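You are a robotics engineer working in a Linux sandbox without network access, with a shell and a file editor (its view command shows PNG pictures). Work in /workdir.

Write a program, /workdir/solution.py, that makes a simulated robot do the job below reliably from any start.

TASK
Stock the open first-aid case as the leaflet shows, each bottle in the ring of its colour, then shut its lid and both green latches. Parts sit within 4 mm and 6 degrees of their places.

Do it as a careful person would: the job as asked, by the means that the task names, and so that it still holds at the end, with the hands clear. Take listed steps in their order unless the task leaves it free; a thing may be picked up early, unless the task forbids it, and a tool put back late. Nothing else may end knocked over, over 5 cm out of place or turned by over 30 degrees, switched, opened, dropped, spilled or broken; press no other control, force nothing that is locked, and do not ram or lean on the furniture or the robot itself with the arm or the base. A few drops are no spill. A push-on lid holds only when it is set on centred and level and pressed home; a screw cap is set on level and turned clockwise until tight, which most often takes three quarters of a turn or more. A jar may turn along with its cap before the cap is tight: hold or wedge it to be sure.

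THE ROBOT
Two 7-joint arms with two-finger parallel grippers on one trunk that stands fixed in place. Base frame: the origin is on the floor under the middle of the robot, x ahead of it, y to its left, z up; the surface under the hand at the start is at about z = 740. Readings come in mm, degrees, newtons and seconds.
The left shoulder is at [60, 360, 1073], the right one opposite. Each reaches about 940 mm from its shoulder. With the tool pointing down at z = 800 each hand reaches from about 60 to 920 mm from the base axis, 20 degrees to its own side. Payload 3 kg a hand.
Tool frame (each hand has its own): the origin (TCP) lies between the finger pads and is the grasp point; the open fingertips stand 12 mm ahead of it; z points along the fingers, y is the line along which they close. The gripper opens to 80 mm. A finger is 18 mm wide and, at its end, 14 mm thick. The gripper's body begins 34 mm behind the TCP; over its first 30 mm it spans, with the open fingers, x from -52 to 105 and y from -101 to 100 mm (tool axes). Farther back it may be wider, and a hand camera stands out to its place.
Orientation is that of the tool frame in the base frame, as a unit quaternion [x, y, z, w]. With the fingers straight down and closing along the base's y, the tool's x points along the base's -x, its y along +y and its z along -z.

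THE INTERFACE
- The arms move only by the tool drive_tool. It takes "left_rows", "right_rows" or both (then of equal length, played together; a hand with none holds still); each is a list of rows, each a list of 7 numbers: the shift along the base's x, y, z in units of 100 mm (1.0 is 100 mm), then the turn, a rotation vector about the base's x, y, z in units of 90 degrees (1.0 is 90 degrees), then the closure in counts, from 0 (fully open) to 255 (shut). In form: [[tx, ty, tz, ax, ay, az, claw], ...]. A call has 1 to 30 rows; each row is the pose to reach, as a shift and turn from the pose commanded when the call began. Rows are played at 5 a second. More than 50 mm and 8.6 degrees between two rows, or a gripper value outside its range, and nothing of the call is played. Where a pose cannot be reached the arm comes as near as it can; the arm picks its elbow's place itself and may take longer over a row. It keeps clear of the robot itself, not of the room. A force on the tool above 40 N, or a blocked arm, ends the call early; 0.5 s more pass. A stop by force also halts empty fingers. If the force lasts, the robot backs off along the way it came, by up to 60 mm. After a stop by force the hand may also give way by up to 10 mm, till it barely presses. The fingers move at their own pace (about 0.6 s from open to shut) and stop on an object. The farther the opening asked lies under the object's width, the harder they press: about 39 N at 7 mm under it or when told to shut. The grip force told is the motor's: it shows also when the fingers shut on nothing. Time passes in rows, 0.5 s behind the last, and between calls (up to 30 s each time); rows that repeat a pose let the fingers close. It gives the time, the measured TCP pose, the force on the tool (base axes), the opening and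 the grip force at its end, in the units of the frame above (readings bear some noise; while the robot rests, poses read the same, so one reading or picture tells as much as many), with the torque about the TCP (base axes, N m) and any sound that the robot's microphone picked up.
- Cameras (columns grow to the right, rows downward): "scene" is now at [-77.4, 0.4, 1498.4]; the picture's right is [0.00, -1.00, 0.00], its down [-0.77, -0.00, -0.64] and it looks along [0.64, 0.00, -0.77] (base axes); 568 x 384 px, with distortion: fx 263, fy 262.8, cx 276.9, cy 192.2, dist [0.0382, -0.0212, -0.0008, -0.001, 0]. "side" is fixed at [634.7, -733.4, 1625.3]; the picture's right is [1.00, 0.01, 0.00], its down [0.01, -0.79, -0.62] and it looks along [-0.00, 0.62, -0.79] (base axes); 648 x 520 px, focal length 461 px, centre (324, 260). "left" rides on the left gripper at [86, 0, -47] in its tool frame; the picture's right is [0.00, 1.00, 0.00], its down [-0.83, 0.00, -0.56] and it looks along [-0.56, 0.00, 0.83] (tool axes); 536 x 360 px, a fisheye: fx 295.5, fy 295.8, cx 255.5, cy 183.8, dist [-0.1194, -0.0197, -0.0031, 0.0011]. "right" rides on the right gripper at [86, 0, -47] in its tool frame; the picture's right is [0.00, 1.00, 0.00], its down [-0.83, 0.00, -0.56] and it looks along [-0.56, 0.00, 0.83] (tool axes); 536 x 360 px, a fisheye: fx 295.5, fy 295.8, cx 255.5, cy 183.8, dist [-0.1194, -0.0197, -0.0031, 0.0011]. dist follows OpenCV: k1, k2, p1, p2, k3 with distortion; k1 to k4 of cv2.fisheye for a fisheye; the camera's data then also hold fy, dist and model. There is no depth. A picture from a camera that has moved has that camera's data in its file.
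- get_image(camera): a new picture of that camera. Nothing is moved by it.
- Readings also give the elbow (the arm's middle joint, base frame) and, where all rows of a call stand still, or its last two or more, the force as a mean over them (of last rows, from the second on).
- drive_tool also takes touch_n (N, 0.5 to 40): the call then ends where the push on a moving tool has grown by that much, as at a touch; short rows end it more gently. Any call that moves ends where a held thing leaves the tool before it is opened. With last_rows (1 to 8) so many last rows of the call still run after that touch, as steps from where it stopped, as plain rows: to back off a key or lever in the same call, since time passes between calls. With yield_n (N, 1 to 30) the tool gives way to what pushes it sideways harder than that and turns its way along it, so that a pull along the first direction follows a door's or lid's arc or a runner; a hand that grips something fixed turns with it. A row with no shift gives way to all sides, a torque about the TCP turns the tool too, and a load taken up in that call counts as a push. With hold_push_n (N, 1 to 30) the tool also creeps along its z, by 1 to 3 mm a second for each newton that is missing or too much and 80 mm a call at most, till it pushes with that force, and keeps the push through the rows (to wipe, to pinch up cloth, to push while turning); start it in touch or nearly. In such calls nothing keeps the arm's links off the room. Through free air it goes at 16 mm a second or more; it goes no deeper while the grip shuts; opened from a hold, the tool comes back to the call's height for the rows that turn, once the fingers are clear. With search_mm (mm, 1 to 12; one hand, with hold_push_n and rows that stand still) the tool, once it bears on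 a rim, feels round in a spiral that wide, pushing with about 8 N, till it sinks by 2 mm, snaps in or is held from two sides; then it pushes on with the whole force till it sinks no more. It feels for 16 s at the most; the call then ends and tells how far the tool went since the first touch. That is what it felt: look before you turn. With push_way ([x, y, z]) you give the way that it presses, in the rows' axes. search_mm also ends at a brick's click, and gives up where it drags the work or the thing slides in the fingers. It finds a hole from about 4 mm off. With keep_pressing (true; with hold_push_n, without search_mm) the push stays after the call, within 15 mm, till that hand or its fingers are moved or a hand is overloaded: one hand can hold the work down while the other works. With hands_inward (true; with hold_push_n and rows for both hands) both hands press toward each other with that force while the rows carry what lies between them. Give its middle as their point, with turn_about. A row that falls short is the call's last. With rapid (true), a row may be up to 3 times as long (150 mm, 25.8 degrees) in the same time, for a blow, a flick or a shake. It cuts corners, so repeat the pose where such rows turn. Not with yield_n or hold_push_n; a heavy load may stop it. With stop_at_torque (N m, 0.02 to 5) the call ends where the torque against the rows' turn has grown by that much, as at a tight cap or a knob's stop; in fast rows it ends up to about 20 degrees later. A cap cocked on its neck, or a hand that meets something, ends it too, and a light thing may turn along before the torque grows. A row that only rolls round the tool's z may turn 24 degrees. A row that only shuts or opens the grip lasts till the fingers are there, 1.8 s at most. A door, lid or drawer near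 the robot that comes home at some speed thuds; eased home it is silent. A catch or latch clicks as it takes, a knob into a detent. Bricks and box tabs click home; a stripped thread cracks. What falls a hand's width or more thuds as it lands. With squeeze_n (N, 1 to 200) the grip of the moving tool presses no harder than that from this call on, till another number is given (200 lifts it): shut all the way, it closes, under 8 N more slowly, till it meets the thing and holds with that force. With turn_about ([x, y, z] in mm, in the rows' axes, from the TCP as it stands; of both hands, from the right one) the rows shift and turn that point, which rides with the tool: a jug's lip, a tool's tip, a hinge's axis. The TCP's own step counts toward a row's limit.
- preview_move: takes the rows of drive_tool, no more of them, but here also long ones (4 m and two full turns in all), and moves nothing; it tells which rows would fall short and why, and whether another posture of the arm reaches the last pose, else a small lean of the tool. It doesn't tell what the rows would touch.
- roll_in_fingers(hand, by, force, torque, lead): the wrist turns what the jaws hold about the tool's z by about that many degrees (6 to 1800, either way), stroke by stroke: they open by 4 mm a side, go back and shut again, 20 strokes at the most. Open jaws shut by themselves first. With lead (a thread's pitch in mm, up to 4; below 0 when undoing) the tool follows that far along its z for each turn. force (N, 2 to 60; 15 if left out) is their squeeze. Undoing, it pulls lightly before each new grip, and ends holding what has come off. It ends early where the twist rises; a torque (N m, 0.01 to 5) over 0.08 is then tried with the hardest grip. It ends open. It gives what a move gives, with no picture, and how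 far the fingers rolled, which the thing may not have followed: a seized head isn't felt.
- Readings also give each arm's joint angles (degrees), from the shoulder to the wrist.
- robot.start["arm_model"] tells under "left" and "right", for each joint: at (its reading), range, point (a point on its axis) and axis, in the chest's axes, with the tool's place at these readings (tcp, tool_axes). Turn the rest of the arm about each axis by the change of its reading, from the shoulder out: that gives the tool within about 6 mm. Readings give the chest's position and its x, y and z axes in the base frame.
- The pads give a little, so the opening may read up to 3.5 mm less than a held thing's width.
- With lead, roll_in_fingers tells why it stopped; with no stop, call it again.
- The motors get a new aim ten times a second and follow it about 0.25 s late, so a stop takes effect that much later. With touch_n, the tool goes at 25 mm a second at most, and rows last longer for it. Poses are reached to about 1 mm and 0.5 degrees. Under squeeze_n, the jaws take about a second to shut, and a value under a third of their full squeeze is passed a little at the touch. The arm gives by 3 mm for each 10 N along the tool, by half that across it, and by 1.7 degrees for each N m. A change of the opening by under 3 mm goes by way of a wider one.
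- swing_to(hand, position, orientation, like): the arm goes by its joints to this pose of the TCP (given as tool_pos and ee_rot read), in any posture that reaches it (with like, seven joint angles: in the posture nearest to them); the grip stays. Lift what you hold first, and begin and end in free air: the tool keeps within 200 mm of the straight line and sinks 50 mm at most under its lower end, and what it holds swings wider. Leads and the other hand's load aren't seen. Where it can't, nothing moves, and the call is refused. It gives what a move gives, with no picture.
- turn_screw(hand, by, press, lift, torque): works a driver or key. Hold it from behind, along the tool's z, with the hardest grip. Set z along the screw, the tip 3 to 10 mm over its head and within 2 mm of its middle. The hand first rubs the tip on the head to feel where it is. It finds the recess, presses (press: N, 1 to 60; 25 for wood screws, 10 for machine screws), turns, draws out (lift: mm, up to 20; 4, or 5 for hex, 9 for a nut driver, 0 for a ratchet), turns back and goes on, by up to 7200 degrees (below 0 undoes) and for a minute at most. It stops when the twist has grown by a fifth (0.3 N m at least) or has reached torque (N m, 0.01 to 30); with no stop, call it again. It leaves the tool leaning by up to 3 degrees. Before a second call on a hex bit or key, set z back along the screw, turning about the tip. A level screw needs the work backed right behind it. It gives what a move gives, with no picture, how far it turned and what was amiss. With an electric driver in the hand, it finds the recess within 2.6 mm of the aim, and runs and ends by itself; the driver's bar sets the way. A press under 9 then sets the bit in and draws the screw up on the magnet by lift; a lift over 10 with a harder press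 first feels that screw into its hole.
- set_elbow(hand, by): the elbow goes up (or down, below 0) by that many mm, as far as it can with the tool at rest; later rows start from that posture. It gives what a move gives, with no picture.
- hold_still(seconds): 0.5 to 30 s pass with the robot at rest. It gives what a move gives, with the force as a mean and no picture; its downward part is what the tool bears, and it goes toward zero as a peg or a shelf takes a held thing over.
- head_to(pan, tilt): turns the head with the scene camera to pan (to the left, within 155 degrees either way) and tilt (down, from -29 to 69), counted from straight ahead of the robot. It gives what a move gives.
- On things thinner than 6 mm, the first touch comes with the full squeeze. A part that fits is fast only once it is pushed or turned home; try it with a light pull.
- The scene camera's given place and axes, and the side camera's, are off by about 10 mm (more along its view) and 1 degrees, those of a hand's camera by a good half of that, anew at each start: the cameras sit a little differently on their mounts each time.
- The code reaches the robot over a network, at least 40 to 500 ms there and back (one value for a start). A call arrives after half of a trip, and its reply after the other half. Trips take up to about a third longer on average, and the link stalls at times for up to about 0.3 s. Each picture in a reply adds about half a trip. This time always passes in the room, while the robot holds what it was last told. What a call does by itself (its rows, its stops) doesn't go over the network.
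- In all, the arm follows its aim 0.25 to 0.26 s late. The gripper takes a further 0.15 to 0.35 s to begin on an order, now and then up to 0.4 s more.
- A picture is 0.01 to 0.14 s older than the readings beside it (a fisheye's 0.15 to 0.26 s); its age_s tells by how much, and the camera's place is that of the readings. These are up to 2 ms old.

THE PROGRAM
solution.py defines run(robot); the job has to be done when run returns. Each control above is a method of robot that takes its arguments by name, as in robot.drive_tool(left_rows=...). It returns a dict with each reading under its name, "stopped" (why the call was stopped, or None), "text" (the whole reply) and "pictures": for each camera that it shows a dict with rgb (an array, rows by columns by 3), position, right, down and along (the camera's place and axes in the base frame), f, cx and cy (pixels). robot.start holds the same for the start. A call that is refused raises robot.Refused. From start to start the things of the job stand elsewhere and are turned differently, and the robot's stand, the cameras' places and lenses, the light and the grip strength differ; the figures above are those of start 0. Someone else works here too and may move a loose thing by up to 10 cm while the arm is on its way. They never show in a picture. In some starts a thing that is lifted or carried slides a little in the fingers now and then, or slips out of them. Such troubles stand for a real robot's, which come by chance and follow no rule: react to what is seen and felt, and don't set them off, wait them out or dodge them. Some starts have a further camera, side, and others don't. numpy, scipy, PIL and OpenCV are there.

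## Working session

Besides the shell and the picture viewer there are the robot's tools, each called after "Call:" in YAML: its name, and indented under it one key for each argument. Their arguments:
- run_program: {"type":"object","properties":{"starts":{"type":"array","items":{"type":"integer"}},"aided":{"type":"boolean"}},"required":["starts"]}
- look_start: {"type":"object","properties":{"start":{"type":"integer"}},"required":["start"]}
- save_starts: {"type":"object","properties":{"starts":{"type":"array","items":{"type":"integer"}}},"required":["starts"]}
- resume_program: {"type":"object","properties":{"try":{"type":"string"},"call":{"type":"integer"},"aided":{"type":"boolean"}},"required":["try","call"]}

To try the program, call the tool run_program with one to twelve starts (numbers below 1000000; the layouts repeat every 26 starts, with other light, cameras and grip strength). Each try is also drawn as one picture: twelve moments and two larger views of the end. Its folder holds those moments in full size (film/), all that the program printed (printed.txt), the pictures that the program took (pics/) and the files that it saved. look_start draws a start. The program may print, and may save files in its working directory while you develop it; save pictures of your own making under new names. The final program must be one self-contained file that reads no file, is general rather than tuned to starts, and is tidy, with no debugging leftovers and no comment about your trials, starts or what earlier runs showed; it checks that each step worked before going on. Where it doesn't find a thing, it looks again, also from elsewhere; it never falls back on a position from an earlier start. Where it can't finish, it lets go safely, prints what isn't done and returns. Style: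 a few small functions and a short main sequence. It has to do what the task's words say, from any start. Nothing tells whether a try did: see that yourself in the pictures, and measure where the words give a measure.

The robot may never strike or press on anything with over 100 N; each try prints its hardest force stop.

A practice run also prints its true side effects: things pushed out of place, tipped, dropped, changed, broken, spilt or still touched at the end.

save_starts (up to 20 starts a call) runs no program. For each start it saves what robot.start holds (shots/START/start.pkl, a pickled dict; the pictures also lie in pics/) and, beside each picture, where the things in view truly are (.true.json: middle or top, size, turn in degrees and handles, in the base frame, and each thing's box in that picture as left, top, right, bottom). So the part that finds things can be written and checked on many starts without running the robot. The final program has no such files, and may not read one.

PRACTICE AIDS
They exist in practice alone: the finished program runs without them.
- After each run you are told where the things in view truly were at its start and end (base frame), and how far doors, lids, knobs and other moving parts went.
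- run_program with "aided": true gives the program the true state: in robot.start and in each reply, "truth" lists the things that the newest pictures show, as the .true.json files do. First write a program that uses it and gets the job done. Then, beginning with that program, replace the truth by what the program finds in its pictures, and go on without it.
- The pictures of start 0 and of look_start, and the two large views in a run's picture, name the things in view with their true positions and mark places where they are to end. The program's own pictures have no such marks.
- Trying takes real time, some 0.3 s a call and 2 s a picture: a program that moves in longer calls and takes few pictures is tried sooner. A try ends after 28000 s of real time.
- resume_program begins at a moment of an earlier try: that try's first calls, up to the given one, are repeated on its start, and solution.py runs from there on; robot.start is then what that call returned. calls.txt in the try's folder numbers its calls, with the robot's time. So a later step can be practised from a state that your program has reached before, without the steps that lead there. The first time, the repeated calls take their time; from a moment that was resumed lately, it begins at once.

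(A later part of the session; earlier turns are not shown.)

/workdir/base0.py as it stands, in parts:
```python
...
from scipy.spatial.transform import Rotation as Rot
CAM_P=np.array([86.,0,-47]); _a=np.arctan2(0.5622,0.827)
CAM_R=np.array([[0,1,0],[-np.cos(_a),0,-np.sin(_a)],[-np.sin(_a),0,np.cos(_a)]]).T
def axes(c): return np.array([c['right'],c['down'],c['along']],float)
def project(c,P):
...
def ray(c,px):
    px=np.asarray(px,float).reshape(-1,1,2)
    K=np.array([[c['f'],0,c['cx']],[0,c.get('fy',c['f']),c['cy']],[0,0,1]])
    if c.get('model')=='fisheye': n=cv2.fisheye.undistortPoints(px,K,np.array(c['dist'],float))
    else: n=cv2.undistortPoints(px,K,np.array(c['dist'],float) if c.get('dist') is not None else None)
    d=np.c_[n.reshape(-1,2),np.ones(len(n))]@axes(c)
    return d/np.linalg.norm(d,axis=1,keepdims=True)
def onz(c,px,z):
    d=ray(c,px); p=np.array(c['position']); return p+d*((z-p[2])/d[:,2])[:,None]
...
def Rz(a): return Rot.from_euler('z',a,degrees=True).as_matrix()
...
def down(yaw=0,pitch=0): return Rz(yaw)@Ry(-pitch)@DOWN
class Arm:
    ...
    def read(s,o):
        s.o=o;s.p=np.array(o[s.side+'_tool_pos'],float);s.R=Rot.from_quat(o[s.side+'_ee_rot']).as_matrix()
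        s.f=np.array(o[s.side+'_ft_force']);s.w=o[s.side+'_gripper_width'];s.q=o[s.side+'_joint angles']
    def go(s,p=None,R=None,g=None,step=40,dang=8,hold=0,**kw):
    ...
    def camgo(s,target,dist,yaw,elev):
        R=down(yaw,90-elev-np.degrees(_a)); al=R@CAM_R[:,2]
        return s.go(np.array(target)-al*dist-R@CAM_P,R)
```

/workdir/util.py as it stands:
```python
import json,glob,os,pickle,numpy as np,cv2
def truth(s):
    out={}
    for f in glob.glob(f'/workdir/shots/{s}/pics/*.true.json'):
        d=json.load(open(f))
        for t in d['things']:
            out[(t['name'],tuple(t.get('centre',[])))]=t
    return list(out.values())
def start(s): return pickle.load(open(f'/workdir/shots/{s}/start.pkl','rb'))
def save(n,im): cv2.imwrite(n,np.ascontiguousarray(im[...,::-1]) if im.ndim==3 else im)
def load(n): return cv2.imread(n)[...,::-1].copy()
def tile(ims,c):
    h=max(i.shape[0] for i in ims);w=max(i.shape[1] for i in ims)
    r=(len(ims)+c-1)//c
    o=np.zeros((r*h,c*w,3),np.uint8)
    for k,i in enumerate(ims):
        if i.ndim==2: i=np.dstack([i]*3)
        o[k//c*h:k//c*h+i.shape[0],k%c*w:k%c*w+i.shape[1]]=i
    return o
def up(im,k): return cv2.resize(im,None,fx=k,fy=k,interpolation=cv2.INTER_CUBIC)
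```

View /workdir/v/a.png

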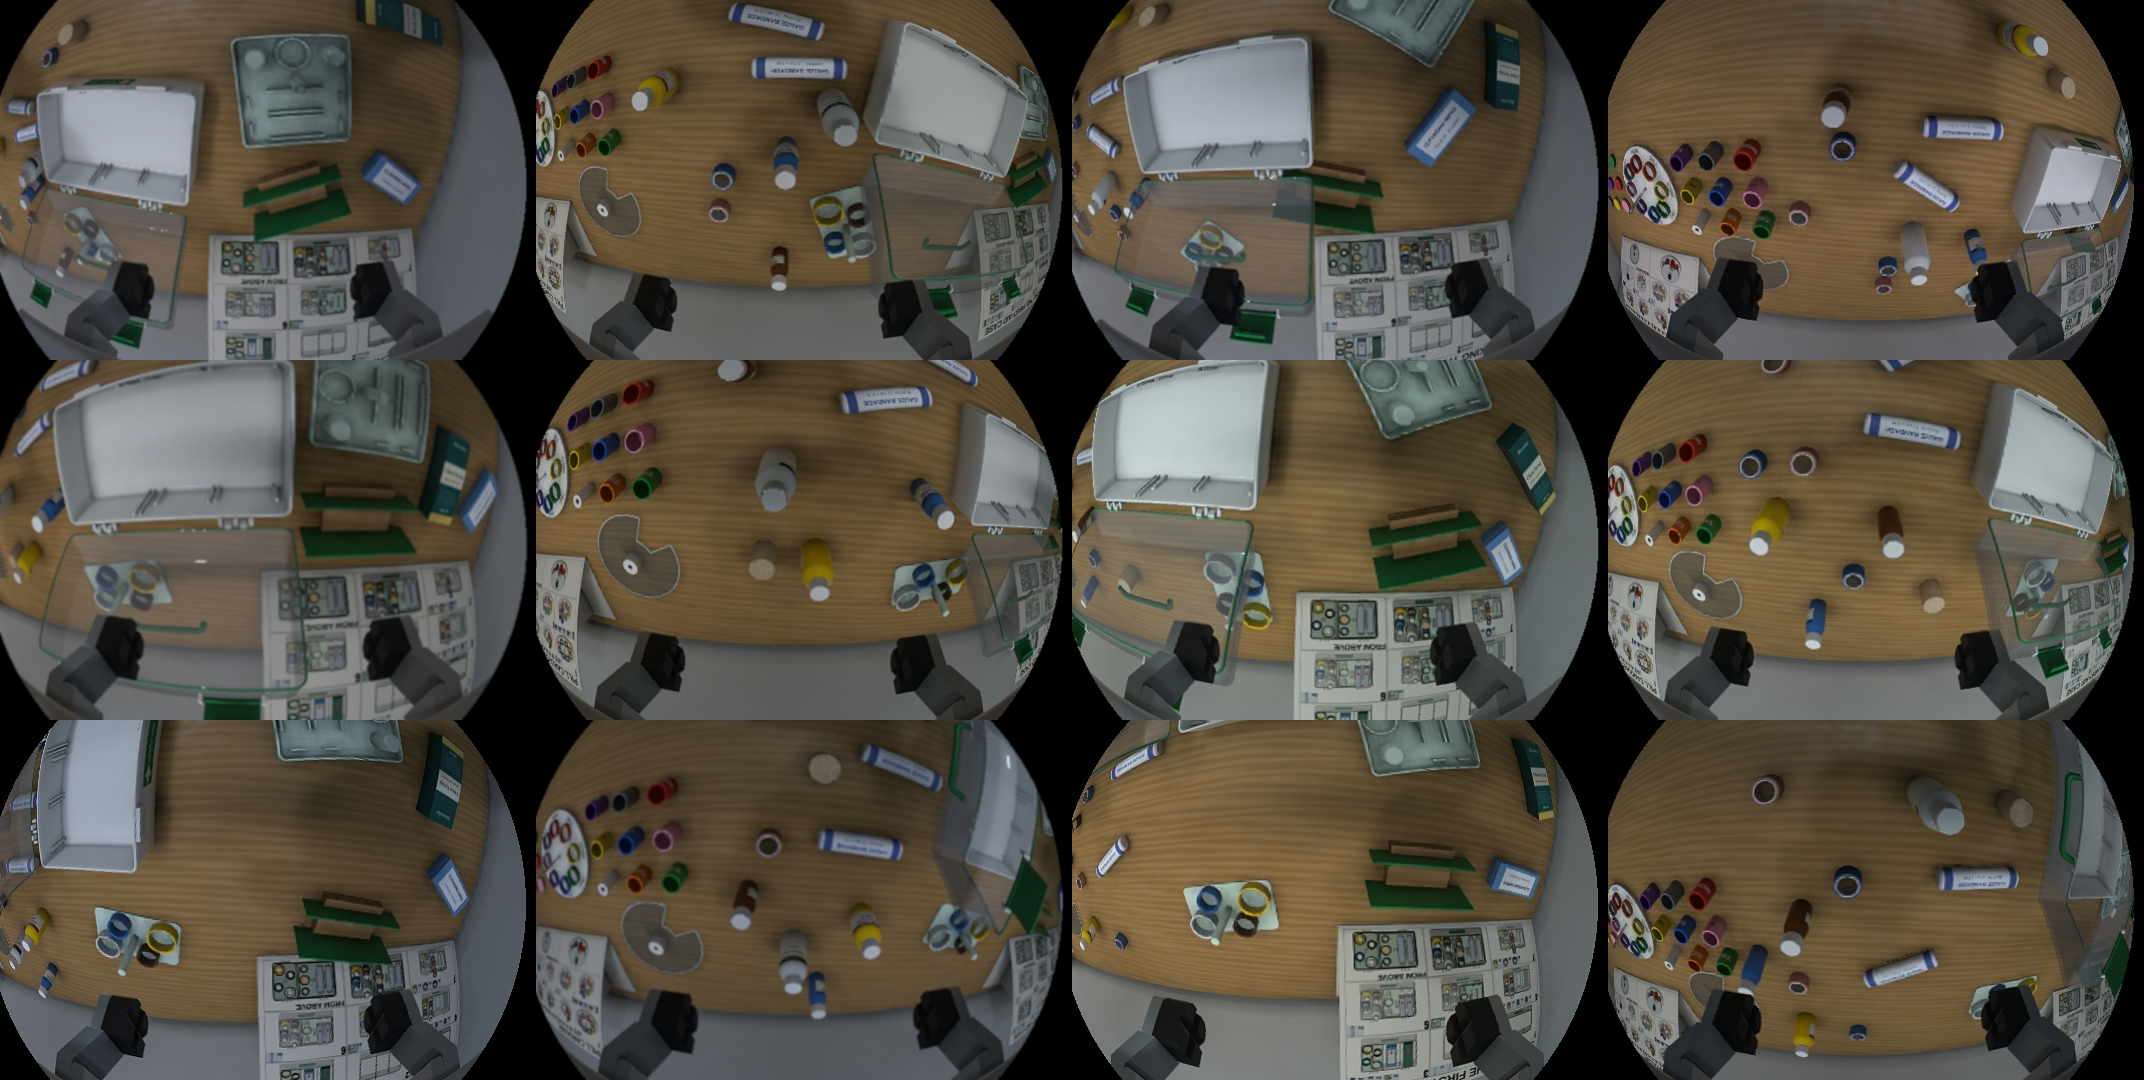

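```bash
cd /workdir; python3 -c "
from base0 import *;from util import *
S=start(7);P=S['pictures']
for t in truth(7): print(t['name'],t['centre'],t['yaw'],end='; ')
print(S['left_tool_pos'],S['right_tool_pos'])
print(onz(P['scene'],[(70+(832-630)/1.4,50+(945-756)/1.4)],745))
print(onz(P['left'],[(266,206),(460,200)],740))
print(onz(P['right'],[(2020-1608,813-720)],775))
"
sed -i 's/CAM_P=np.array(\[86.,0,-47\])/CAM_P=np.array([85.8,0,-47.25])/' base0.py
cat base0.py > solution.py; cat >> solution.py <<'E'
def run(robot):
    L=Arm(robot,'left');R=Arm(robot,'right')
    T={t['name']:t for t in robot.start['truth']}
    pics=[]
    def shot(A,tag):
        o=robot.hold_still(seconds=0.5);A.read(o)
        c=robot.get_image(camera=A.side)['pictures'][A.side]
        c.update(tag=tag,side=A.side,p=A.p,R=A.R,q=A.q,cp=A.cp,cR=A.cR,elbow=o[A.side+'_elbow']);pics.append(c)
        print(tag,np.round(A.p-A.cp,1),A.q)
    def view(A,tag,t,d,y,e):
        A.camgo(t,d,y,e);shot(A,tag)
    R.go([560,-420,1100])
    L.go([560,300,1080])
    tray=[570,250,750]
    for y,e,d in [(0,90,300),(45,75,280),(90,60,280),(90,90,200),(90,45,200),(45,45,200),(0,40,200),(0,90,170),(-45,45,200),(-90,40,200),(-90,90,170),(-135,65,220),(-180,65,220),(-135,80,300),(-90,70,300),(-45,60,330)]:
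        view(L,'tray',tray,d,y,e)
    c=np.array(T['first-aid case']['centre'])
    for off,y,e,d in [((0,0,0),-90,70,330),((0,30,0),-90,90,290),((-60,40,0),-90,90,200),((60,40,0),-90,90,200),((60,-80,10),-90,45,180),((-30,-80,10),-90,45,180),((-90,-80,30),-90,40,180),((110,-80,10),-70,40,180),((0,-120,130),-90,20,300),((70,-140,230),-90,20,170),((-70,-140,230),-90,20,170),((0,0,0),-90,70,380),((0,90,0),-90,30,220),((0,0,0),-90,70,400),((0,0,0),-30,75,380),((0,30,0),0,90,330),((0,60,0),60,75,380),((0,90,20),90,62,360),((0,30,0),0,90,330)]:
        view(L,'case',c+off,d,y,e)
    L.go([600,200,1100],down())
    c=np.array(T['bottle carrier']['centre'])-[0,0,30]
    for y,e,d in [(0,60,280),(0,85,200),(-45,60,200),(-90,45,200),(-90,90,190),(0,35,200),(0,60,300)]:
        view(L,'carrier',c,d,y,e)
    c=np.array(T['low divider']['centre'])+[25,0,0]
    for y,e,d in [(0,60,280),(0,85,200),(0,35,200),(45,50,250),(0,60,280)]:
        view(L,'div',c,d,y,e)
    for n in ('blue wipes pack','chest syrup carton'):
        c=np.array(T[n]['centre'])
        for y,e,d in [(10,60,250),(10,80,200),(45,50,220)]:
            view(L,n,c-[0,30,0],d,y,e)
    L.go([500,400,1100],down())
    for t,y,e,d in [((600,-400,760),0,90,330),((600,-400,760),-60,70,330),((600,-400,760),-90,80,330),((600,-400,760),0,55,330),((620,-420,790),0,35,260),((600,-400,760),60,60,330),((600,-400,760),120,70,330),((600,-400,760),170,80,330),((430,-250,780),90,60,260),((430,-250,780),90,30,240),((414,-100,930),90,15,330),((484,-110,1010),90,15,170),((484,-110,1010),130,30,170),((484,-110,1010),90,70,170),((344,-110,1010),45,50,170),((344,-110,1010),0,45,170)]:
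        view(R,'right',t,d,y,e)
    pickle.dump(pics,open('pics.pkl','wb'))
E
```

```text
first-aid case [414.0, 41.0, 780.0] -179.0; low divider [753.0, 273.0, 767.0] -93.0; tall divider [803.0, 271.0, 780.0] -93.0; chest syrup carton [581.0, 481.0, 760.0] 110.0; blue wipes pack [783.0, 469.0, 754.0] 171.0; spirit bottle [450.0, -251.0, 798.0] 85.0; lotion bottle [897.0, -449.0, 789.0] 143.0; saline bottle [703.0, -501.0, 788.0] 82.0; iodine bottle [615.0, -413.0, 784.0] 132.0; bottle carrier [851.0, -23.0, 784.0] -176.0; sleeved gauze bandage [560.0, -167.0, 754.0] -177.0; sleeved gauze bandage [729.0, -267.0, 754.0] -156.0; pink strapping roll [768.0, -441.0, 752.0] 171.0; pink strapping roll [438.0, -436.0, 752.0] 72.0; blue strapping roll [567.0, -345.0, 752.0] 172.0; blue strapping roll [938.0, -341.0, 752.0] 141.0; [659.4, 135.2, 1086.0] [458.9, -320.4, 1037.3]
[[533.4631947  257.16362932 745.        ]]
[[885.9088917  152.63206001 740.        ]
 [884.77173086 598.42066754 740.        ]]
[[ 446.32827586 -126.13214255  775.        ]]
```

```bash
cd /workdir; sed -i 's/tray=\[570,250,750\]/tray=[535,257,750]/' solution.py
```

```text
(no output)
```

Call:
run_program:
  starts: [7]
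  aided: true

```text
start 7: the program ran to its end; ended at 235 s after 211 calls; force stops 0; side effects: none; picture: runs/006_start7/film.png
truly, at the start (base frame, mm): first-aid case middle [414.0, 41.0, 780.0], turned -179.0 degrees; low divider middle [753.0, 273.0, 767.0], turned -93.0 degrees; tall divider middle [803.0, 271.0, 780.0], turned -93.0 degrees; chest syrup carton middle [581.0, 481.0, 760.0], turned 110.0 degrees; blue wipes pack middle [783.0, 469.0, 754.0], turned 171.0 degrees; spirit bottle middle [450.0, -251.0, 798.0], turned 85.0 degrees; lotion bottle middle [897.0, -449.0, 789.0], turned 143.0 degrees; saline bottle middle [703.0, -501.0, 788.0], turned 82.0 degrees; iodine bottle middle [615.0, -413.0, 784.0], turned 132.0 degrees; bottle carrier middle [851.0, -23.0, 784.0], turned -176.0 degrees; sleeved gauze bandage middle [560.0, -167.0, 754.0], turned -177.0 degrees; sleeved gauze bandage middle [729.0, -267.0, 754.0], turned -156.0 degrees; pink strapping roll middle [768.0, -441.0, 752.0], turned 171.0 degrees; pink strapping roll middle [438.0, -436.0, 752.0], turned 72.0 degrees; blue strapping roll middle [567.0, -345.0, 752.0], turned 172.0 degrees; blue strapping roll middle [938.0, -341.0, 752.0], turned 141.0 degrees
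truly, at the end (base frame, mm): first-aid case middle [413.0, 42.0, 780.0], turned -179.0 degrees; low divider middle [753.0, 273.0, 767.0], turned -93.0 degrees; tall divider middle [803.0, 271.0, 780.0], turned -93.0 degrees; chest syrup carton middle [581.0, 481.0, 760.0], turned 110.0 degrees; blue wipes pack middle [783.0, 469.0, 754.0], turned 171.0 degrees; spirit bottle middle [450.0, -251.0, 798.0], turned 85.0 degrees; lotion bottle middle [897.0, -449.0, 789.0], turned 143.0 degrees; saline bottle middle [703.0, -501.0, 788.0], turned 82.0 degrees; iodine bottle middle [615.0, -413.0, 784.0], turned 132.0 degrees; bottle carrier middle [851.0, -23.0, 784.0], turned -176.0 degrees; sleeved gauze bandage middle [560.0, -167.0, 754.0], turned -177.0 degrees; sleeved gauze bandage middle [729.0, -267.0, 754.0], turned -156.0 degrees; pink strapping roll middle [768.0, -441.0, 752.0], turned 171.0 degrees; pink strapping roll middle [438.0, -436.0, 752.0], turned 72.0 degrees; blue strapping roll middle [567.0, -345.0, 752.0], turned 172.0 degrees; blue strapping roll middle [938.0, -341.0, 752.0], turned 141.0 degrees
] [-140.7, -74.8, 117.8, 24.7, 59.8, 96.2, 17.4]
carrier [-122.    31.5   98.4] [-140.7, -74.8, 117.8, 24.7, 59.8, 96.2, 17.4]
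carrier [-121.1   31.7   96.6] [-101.6, -59.8, 107.4, 91.9, 77.4, 60.9, -56.5]
carrier [-121.7   31.8   96.7] [-120.5, -53.2, 119.3, 86.5, 85.2, 78.5, -109.7]
carrier [-122.3   32.2   96.8] [-124.7, -74.5, 109.7, 40.4, 57.0, 92.2, -72.4]
carrier [-120.4   30.8   98.9] [-78.2, -77.5, 102.3, 109.6, 90.3, 27.9, -10.8]
carrier [-121.3   32.2   95.9] [-84.8, -64.2, 90.8, 98.1, 65.4, 64.3, -2.1]
div [-120.1   31.    97.4] [-80.4, -54.3, 76.9, 132.1, 68.3, 57.5, -37.6]
div [-119.9   32.9   96. ] [-116.7, -55.7, 101.3, 97.9, 55.0, 79.6, -26.5]
div [-122.4   31.7   97.3] [-78.8, -52.8, 93.8, 142.0, 122.0, 29.5, -75.3]
div [-120.8   32.3   96.6] [-77.6, -65.2, 86.6, 129.7, 55.0, 47.8, 25.9]
div [-121.3   32.    96.6] [-74.7, -38.4, 76.7, 134.0, 54.5, 44.5, -30.7]
blue wipes pack [-122.1   32.7   95.1] [-102.4, -30.9, 90.2, 131.2, 54.2, 37.4, -37.3]
blue wipes pack [-121.2   33.    95.4] [-133.6, -43.2, 111.7, 104.1, 45.4, 63.7, -27.7]
blue wipes pack [-121.3   32.    95.8] [-99.1, -51.3, 96.0, 132.8, 60.2, 29.6, 4.1]
chest syrup carton [-120.3   30.3   97. ] [-60.5, -48.9, 47.1, 163.8, 57.4, 45.0, -47.9]
chest syrup carton [-121.7   31.9   97. ] [-85.7, -28.6, 69.2, 144.7, 35.6, 50.6, -32.9]
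chest syrup carton [-121.7   31.8   97. ] [-59.1, -56.2, 69.9, 168.3, 65.0, 29.4, -2.7]
right [-0.8  0.6  0.9] [-2.4, 33.0, -1.1, 79.2, -1.3, 101.9, -3.2]
right [-1.  -0.2  0.1] [1.0, 3.8, -5.2, 123.1, 13.8, 62.1, 48.2]
right [-1.2  0.2 -1. ] [-2.7, 5.8, -8.5, 121.8, 28.4, 60.5, 62.8]
right [0.8 0.4 0.5] [0.4, -11.9, -5.6, 146.1, -1.5, 44.9, -3.9]
right [ 0.5  0.9 -0.1] [5.6, -6.1, -11.9, 159.5, 11.8, 5.9, -17.9]
right [-0.7  0.7  0.4] [4.9, -0.1, -16.5, 130.7, -5.0, 50.8, -68.2]
right [-0.2  0.6 -0.2] [6.7, 4.2, -12.2, 126.5, -15.8, 42.3, -114.3]
right [ 0.1  1.2 -0.7] [8.1, -4.0, -12.7, 142.6, -10.2, 17.6, -165.6]
right [-0.5 -0.2 -0.5] [6.9, -18.4, 4.2, 158.0, -4.6, 41.5, -75.6]
right [-0.7 -0.5  0.6] [15.3, -8.2, -23.0, 157.7, 36.5, 39.4, -128.0]
right [0.3 1.5 0. ] [12.5, -29.1, -23.3, 155.1, 33.4, 62.8, -116.0]
right [-1.3 -2.9  1.2] [24.4, -18.3, -12.9, 142.7, 45.2, 55.6, -104.9]
right [ 0.3 -0.5  0.4] [27.5, -2.8, -10.9, 119.1, 24.0, 75.8, -121.9]
right [ 0.6  0.6 -0.1] [31.3, -4.8, 4.5, 118.4, -11.4, 74.9, -50.5]
right [ 0.2 -0.4 -0.8] [32.6, -39.4, 7.4, 151.7, 6.0, 61.9, -9.0]
right [-0.5  0.3 -1.1] [22.0, -43.7, 23.1, 153.3, 10.2, 60.0, 35.9]
```

```bash
cd /workdir; d=$(ls -d runs/*start7|tail -1); echo $d; awk 'NR%4==0 || /STOP/' $d/printed.txt
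```

```text
runs/006_start7
tray [ 1.2  1.6 -0.2] [-0.7, 13.2, -0.4, 137.2, 53.8, 44.4, 44.7]
tray [-0.6 -0.5 -0.5] [8.0, 35.8, 1.6, 102.0, 4.6, 76.1, 7.3]
tray [ 0.7 -0.  -1. ] [3.2, 7.8, 7.8, 141.4, -19.5, 26.8, -107.1]
tray [-0.3 -0.2 -0.2] [-2.1, -13.5, 9.1, 147.0, -0.6, 49.5, -38.0]
case [-0.6  0.1  0.3] [19.9, 26.9, 28.2, 111.7, -35.4, 76.2, -23.0]
case [-0.4  0.8  0.2] [2.2, 20.9, 34.0, 131.6, -7.4, 18.0, -30.3]
case [-2.1 -1.6  1.5] [-35.9, -40.3, 66.8, 131.0, 24.5, 75.4, -75.0]
case [ 0.4 -0.8  0.4] [-83.7, -44.8, 96.1, 105.8, 46.2, 108.8, -1.0]
carrier [-29.7  31.5  25.4] [-140.7, -74.8, 117.8, 24.7, 59.8, 96.2, 17.4]
carrier [-122.3   32.2   96.8] [-124.7, -74.5, 109.7, 40.4, 57.0, 92.2, -72.4]
div [-119.9   32.9   96. ] [-116.7, -55.7, 101.3, 97.9, 55.0, 79.6, -26.5]
blue wipes pack [-122.1   32.7   95.1] [-102.4, -30.9, 90.2, 131.2, 54.2, 37.4, -37.3]
chest syrup carton [-121.7   31.9   97. ] [-85.7, -28.6, 69.2, 144.7, 35.6, 50.6, -32.9]
right [-1.2  0.2 -1. ] [-2.7, 5.8, -8.5, 121.8, 28.4, 60.5, 62.8]
right [-0.2  0.6 -0.2] [6.7, 4.2, -12.2, 126.5, -15.8, 42.3, -114.3]
right [0.3 1.5 0. ] [12.5, -29.1, -23.3, 155.1, 33.4, 62.8, -116.0]
right [ 0.2 -0.4 -0.8] [32.6, -39.4, 7.4, 151.7, 6.0, 61.9, -9.0]
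```

```bash
cd /workdir; cat > cal0.py <<'E'
from base0 import *;from util import *
from scipy.optimize import least_squares
def feats(c):
    g=cv2.cvtColor(c['rgb'],cv2.COLOR_RGB2GRAY)
    m=np.zeros_like(g);cv2.circle(m,(255,184),235,255,-1);m[255:]=0
    k,d=cv2.SIFT_create(contrastThreshold=0.015,enable_precise_upscale=True).detectAndCompute(g,m)
    px=np.array([a.pt for a in k]);sz=np.array([a.size for a in k]);ok=sz<12
    return (ray(c,px)@axes(c).T)[ok],d[ok],px[ok]
def fix(c,x):
    A=axes(c);c=dict(c);c['position']=np.array(c['position'])+x[:3]@A
    B=Rot.from_rotvec(x[3:6],degrees=True).as_matrix().T@A
    c['right'],c['down'],c['along']=B;return c
def matches(P):
    F=[feats(c) for c in P];M=[]
    for i in range(len(P)):
        for j in range(i):
            m=cv2.BFMatcher().knnMatch(F[i][1],F[j][1],k=2)
            for a,b in m:
                if a.distance<.7*b.distance: M.append([i,j,*F[i][0][a.queryIdx],*F[j][0][a.trainIdx]])
    return np.array(M)
def resid(x,P,M,full=False):
    Q=[fix(c,x) for c in P];A=np.array([axes(c) for c in Q]);p=np.array([c['position'] for c in Q])
    i=M[:,0].astype(int);j=M[:,1].astype(int)
    a=np.einsum('nk,nkl->nl',M[:,2:5],A[i]);b=np.einsum('nk,nkl->nl',M[:,5:8],A[j])
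    n=np.cross(a,b);s=np.linalg.norm(n,axis=1);d=p[j]-p[i]
    ta=(np.cross(d,b)*n).sum(1)/s**2;tb=(np.cross(d,a)*n).sum(1)/s**2
    e=(d*n).sum(1)/s
    if full:return e,p[i]+a*ta[:,None],s,ta,tb
    return e
def calib(P,M=None,verbose=True):
    if M is None:M=matches(P)
    x=np.zeros(6)
    for th in (25,6,2,1.5):
        e,X,s,ta,tb=resid(x,P,M,True);ok=(abs(e)<th)&(s>.15)&(ta>60)&(tb>60)&(ta<700)&(tb<700)
        w=300/np.hypot(ta,tb)[ok]*1.4
        r=least_squares(lambda x:resid(x,P,M[ok])*w,x,loss='cauchy',f_scale=th/4);x=r.x
    if verbose:print(np.round(x,2),ok.sum(),len(M),np.median(abs(r.fun)).round(2),np.percentile(X[ok,2],[5,15,30,50]).round(1))
    return x
if __name__=='__main__':
    P=pickle.load(open('runs/006_start7/pics.pkl','rb'))
    out=[]
    for h in ('left','right'):
        Q=[c for c in P if c['side']==h]
        x=calib(Q);calib(Q[::2]);calib(Q[1::2]);calib(Q[:8]);calib(Q[8:16])
        out+=[fix(c,x) for c in Q]
        D=np.array([np.array(c['position'])-(axes(c).T@CAM_R.T)@CAM_P-c['p'] for c in Q]);print(D.mean(0),D.std(0))
        D=np.array([c['R'].T@d for c,d in zip(Q,D)]);print(D.mean(0),D.std(0))
    pickle.dump(out,open('s7.pkl','wb'))
E
time python3 cal0.py
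```

```text
[ 0.56  3.11 18.7  -0.05  0.33  0.29] 3970 18516 0.26 [738.7 748.  767.2 791. ]
[ 5.000e-01  3.370e+00  1.883e+01 -1.000e-02  3.400e-01  2.700e-01] 894 4678 0.24 [740.5 757.3 772.7 792.3]
[ 0.47  3.08 18.58 -0.05  0.34  0.3 ] 842 3837 0.26 [736.7 744.2 759.9 781. ]
[ 1.04  5.04 21.01  0.36  0.21 -0.22] 54 328 0.53 [732.9 736.4 741.7 755.3]
[ 0.17  4.75 16.58  0.17  0.38  0.16] 68 412 0.42 [738.4 741.1 745.3 754.9]
[ 0.12364589 -0.07987377 -0.11090098] [0.14410482 0.17660228 0.17358673]
[-0.08424724  0.01895376  0.07937688] [0.19061811 0.19033316 0.17243712]
[-1.    2.54  8.17  0.07 -0.39  0.44] 211 1675 0.36 [739.1 747.  757.5 763.3]
[ 0.84  2.35  7.82  0.04 -0.65  0.45] 36 429 0.29 [734.6 747.6 754.  763.4]
[-2.2   7.52 15.9   1.35 -0.08  0.39] 34 268 0.26 [728.5 734.8 744.4 753.7]
[-0.05  4.86  9.14  0.33 -0.51  0.39] 115 558 0.36 [741.3 753.6 763.1 766.5]
[-2.92  3.13  6.51  0.09 -0.02  0.25] 43 417 0.36 [739.8 744.6 757.9 763.3]
[-0.6558369  -0.09726049  0.2949735 ] [0.15384025 0.12881611 0.13289495]
[ 0.15574608  0.26084559 -0.29115882] [0.35903859 0.48906256 0.19837052]
real	0m15.767s
user	0m23.193s
sys	0m1.285s
```

```bash
cd /workdir; cat > t.py <<'E'
from cal0 import *
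P=[c for c in pickle.load(open('runs/006_start7/pics.pkl','rb')) if c['side']=='left']
M=matches(P);x=calib(P,M)
e,X,s,ta,tb=resid(x,P,M,True);ok=(abs(e)<2)&(s>.15)&(ta>60)&(tb>60)&(ta<700)&(tb<700);M=M[ok];w=420/np.hypot(ta,tb)[ok]
c0=dict(P[0],position=np.zeros(3),right=[1,0,0],down=[0,1,0],along=[0,0,1])
pa=project(c0,M[:,2:5]);pb=project(c0,M[:,5:8])
def f(y):
    c=dict(c0);c['f']+=y[6];c['fy']+=y[7];c['cx']+=y[8];c['cy']+=y[9];c['dist']=c['dist']+np.array([y[10],0,0,0])/100
    return resid(y[:6],P,np.c_[M[:,:2],ray(c,pa),ray(c,pb)])*w
r=least_squares(f,np.r_[x,np.zeros(5)],loss='cauchy',f_scale=.4,diff_step=None,x_scale=1);np.set_printoptions(suppress=True,precision=2);print(r.x,np.median(abs(r.fun)),np.sqrt(np.diag(np.linalg.inv(r.jac.T@r.jac)))*.4)
P=pickle.load(open('s7.pkl','rb'))
def lab(i):
    im=P[i]['rgb'][::-1,::-1].copy();cv2.putText(im,str(i),(5,30),0,1,(255,255,0),2);return im
save('v/a.png',tile([lab(i) for i in (3,4,6,7,9,11,16,17,18,19,20,21,22,23,24,25)],4))
E
python3 t.py
```

```text
[ 0.56  3.11 18.7  -0.05  0.33  0.29] 3970 18516 0.26 [738.7 748.  767.2 791. ]
[ 0.45  3.14 18.44 -0.05  0.5   0.3   0.46  0.27  0.67 -0.04 -0.19] 0.27340363661271166 [0.07 0.08 0.19 0.02 0.03 0.   0.13 0.16 0.12 0.11 0.04]
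```

View /workdir/v/a.png

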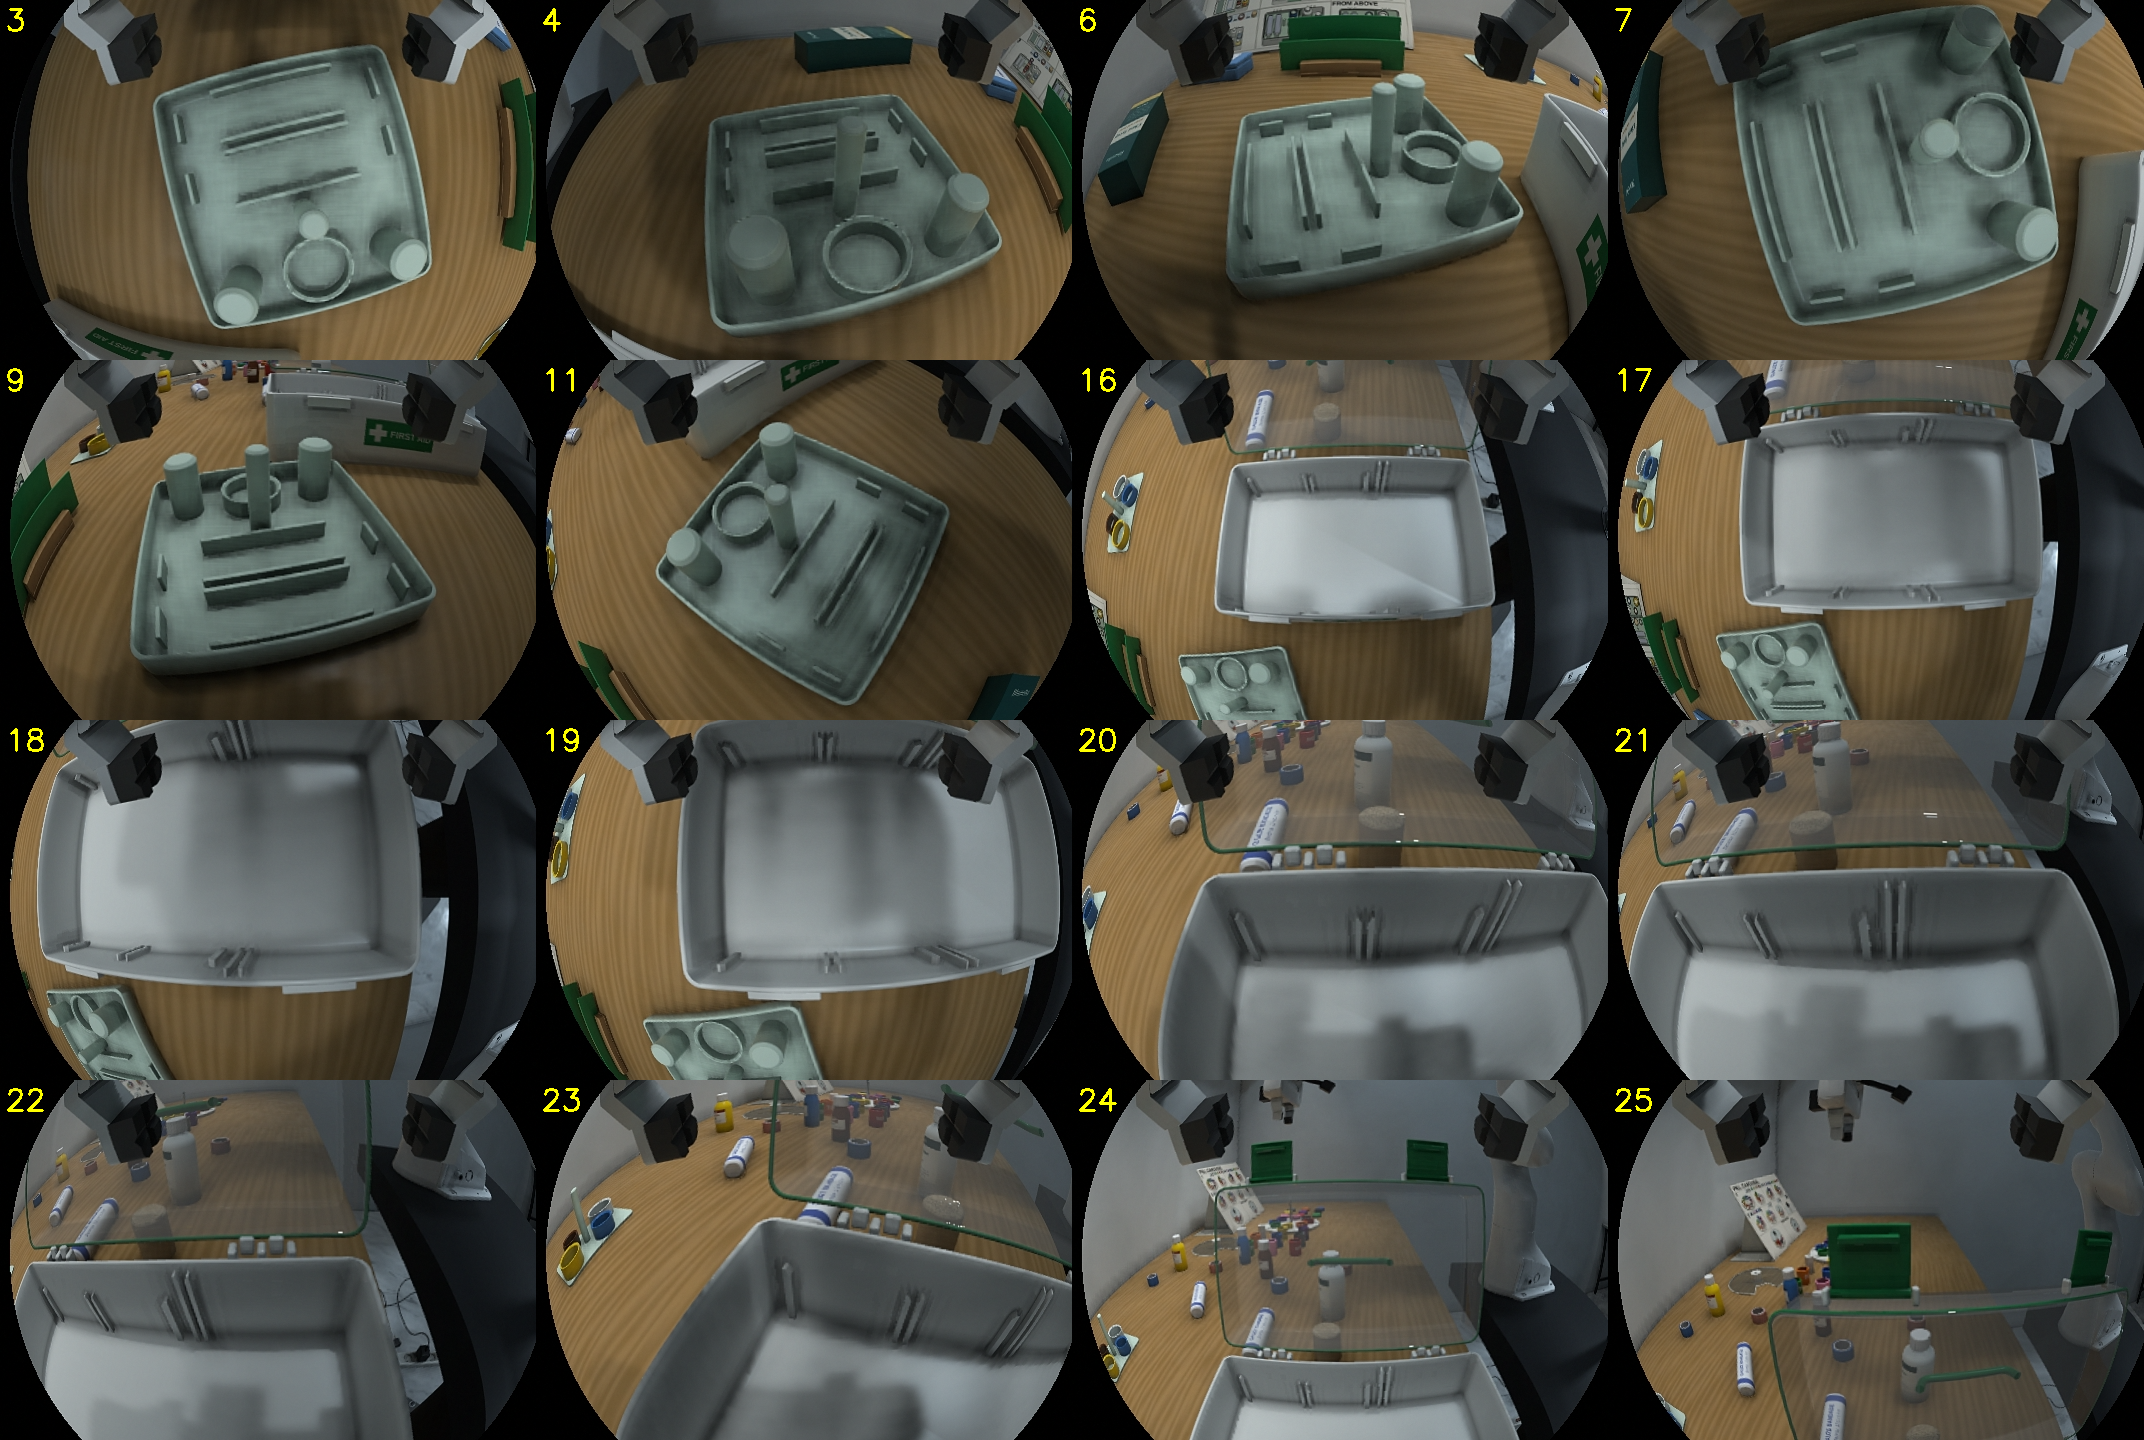

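```bash
cd /workdir; cat >> util.py <<'E'
def lab(c,t,k=1):
    im=c['rgb'][::-1,::-1].copy()
    if k!=1: im=up(im,k)
    cv2.putText(im,str(t),(5,25),0,.8,(255,255,0),2);return im
def ortho(c,proj,T,plane,val,r1,r2,k=5,grid=10,gain=None,title=''):
    """rectified view on a plane of the frame T=(R,t); plane 'z': axes x,y; 'y': x,z; 'x': y,z"""
    a=np.arange(r1[0],r1[1],1/k);b=np.arange(r2[1],r2[0],-1/k);A,B=np.meshgrid(a,b);V=np.full_like(A,val)
    Q=np.dstack({'z':(A,B,V),'y':(A,V,B),'x':(V,A,B)}[plane])@T[0].T+T[1]
    cs=c if isinstance(c,list) else [c];acc=[]
    for c in cs:
        u=proj(c,Q).astype(np.float32);acc.append(cv2.remap(c['rgb'],u[...,0],u[...,1],cv2.INTER_CUBIC).astype(np.float32))
    im=np.mean(acc,0);lo,hi=np.percentile(im,[.5,99.7]);im=np.clip((im-lo*.8)*250/(hi-lo*.8+1),0,255).astype(np.uint8)
    ov=im.copy()
    xs=range(int(np.ceil(r1[0]/grid))*grid,int(r1[1]),grid);ys=range(int(np.ceil(r2[0]/grid))*grid,int(r2[1]),grid)
    for v in xs: x=int(round((v-r1[0])*k));ov[:,x:x+1]=(255,0,0)
    for v in ys: y=int(round((r2[1]-v)*k));ov[y:y+1]=(255,0,0)
    im=cv2.addWeighted(im,.75,ov,.25,0);st=1 if grid*k>=40 else 2
    for v in xs[::st]: cv2.putText(im,str(v),(int((v-r1[0])*k)+1,12),0,.4,(255,255,0),1)
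    for v in ys[::st]: cv2.putText(im,str(v),(1,int((r2[1]-v)*k)-2),0,.4,(255,255,0),1)
    cv2.putText(im,title,(30,30),0,.6,(0,255,255),2)
    return im
E
cat > t.py <<'E'
from cal0 import *
P=pickle.load(open('s7.pkl','rb'))
save('v/a.png',tile([lab(P[i],i) for i in (26,28,33,37,39,43,44,48,51,57,62,63,64,65,67,68)],4))
E
python3 t.py
```

```text
(no output)
```

View /workdir/v/a.png

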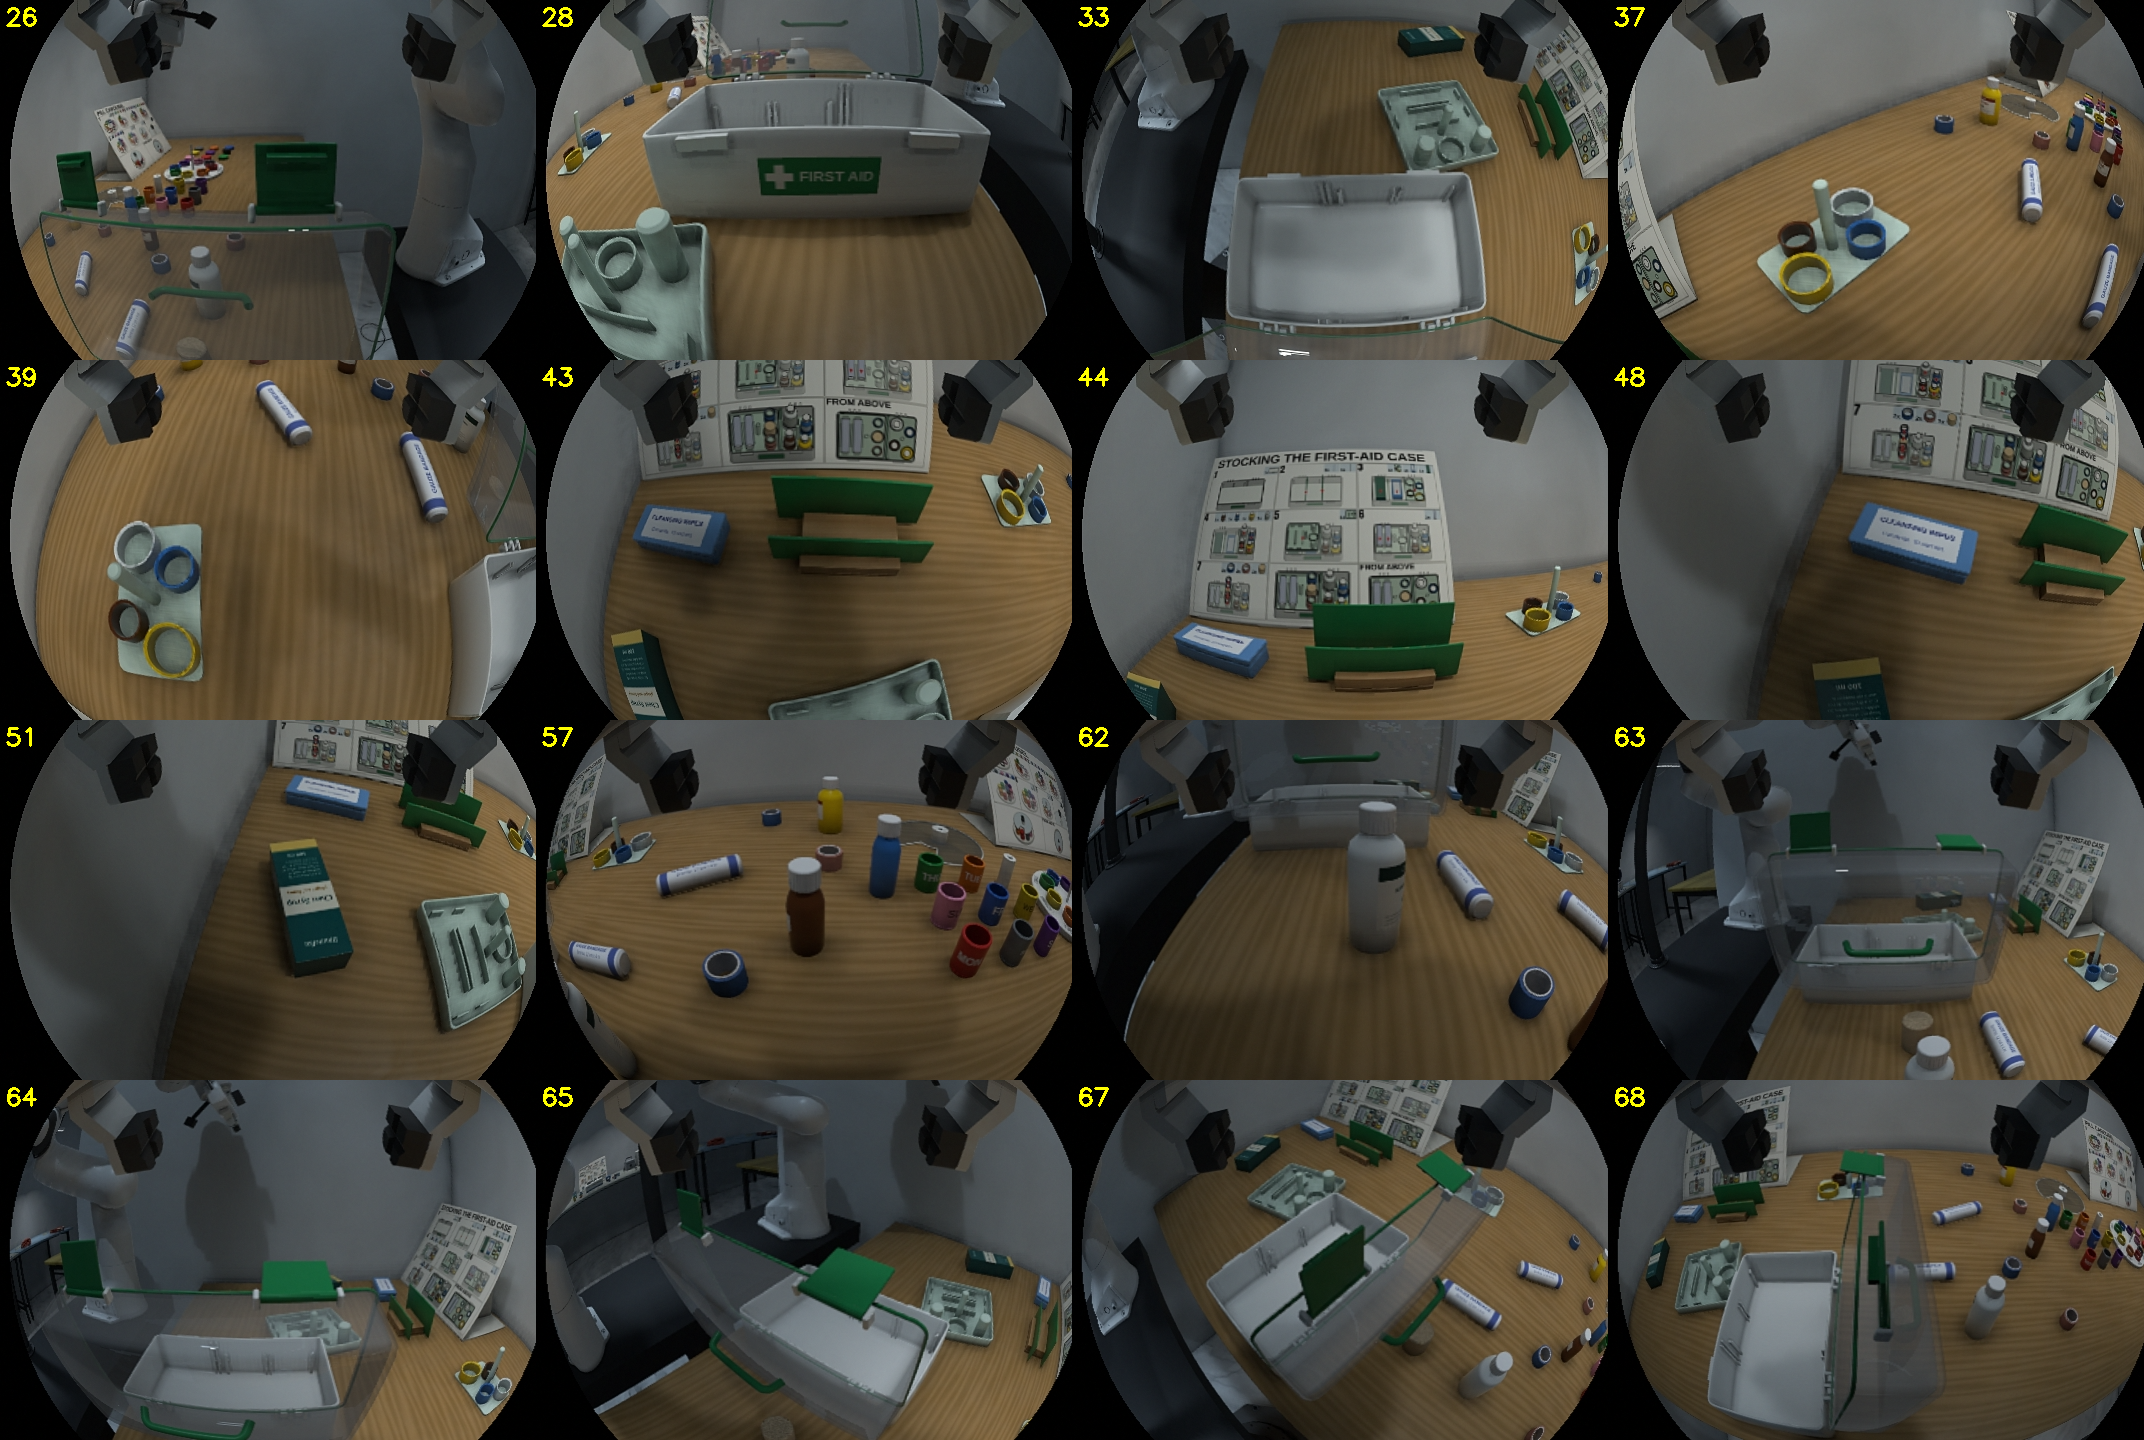

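```bash
cd /workdir; cat > t.py <<'E'
from cal0 import *
P=pickle.load(open('s7.pkl','rb'))
T=(Rz(-179),np.array([414,41,740.]))
a=ortho(P[17],project,T,'z',80,(-150,150),(-110,115),k=5)
save('v/a.png',a)
b=[ortho(P[20],project,T,'y',74,(-145,-25),(-5,90),k=8,title='20 y=74'),ortho(P[21],project,T,'y',74,(-65,55),(-5,90),k=8,title='21 y=74'),
ortho(P[19],project,T,'z',40,(-145,-25),(-105,-55),k=8,title='19 z=40'),ortho(P[18],project,T,'z',68,(-5,115),(-105,-55),k=8,title='18 z=68')]
save('v/b.png',np.vstack([np.hstack(b[:2]),np.hstack(b[2:])]))
E
python3 t.py
```

```text
(no output)
```

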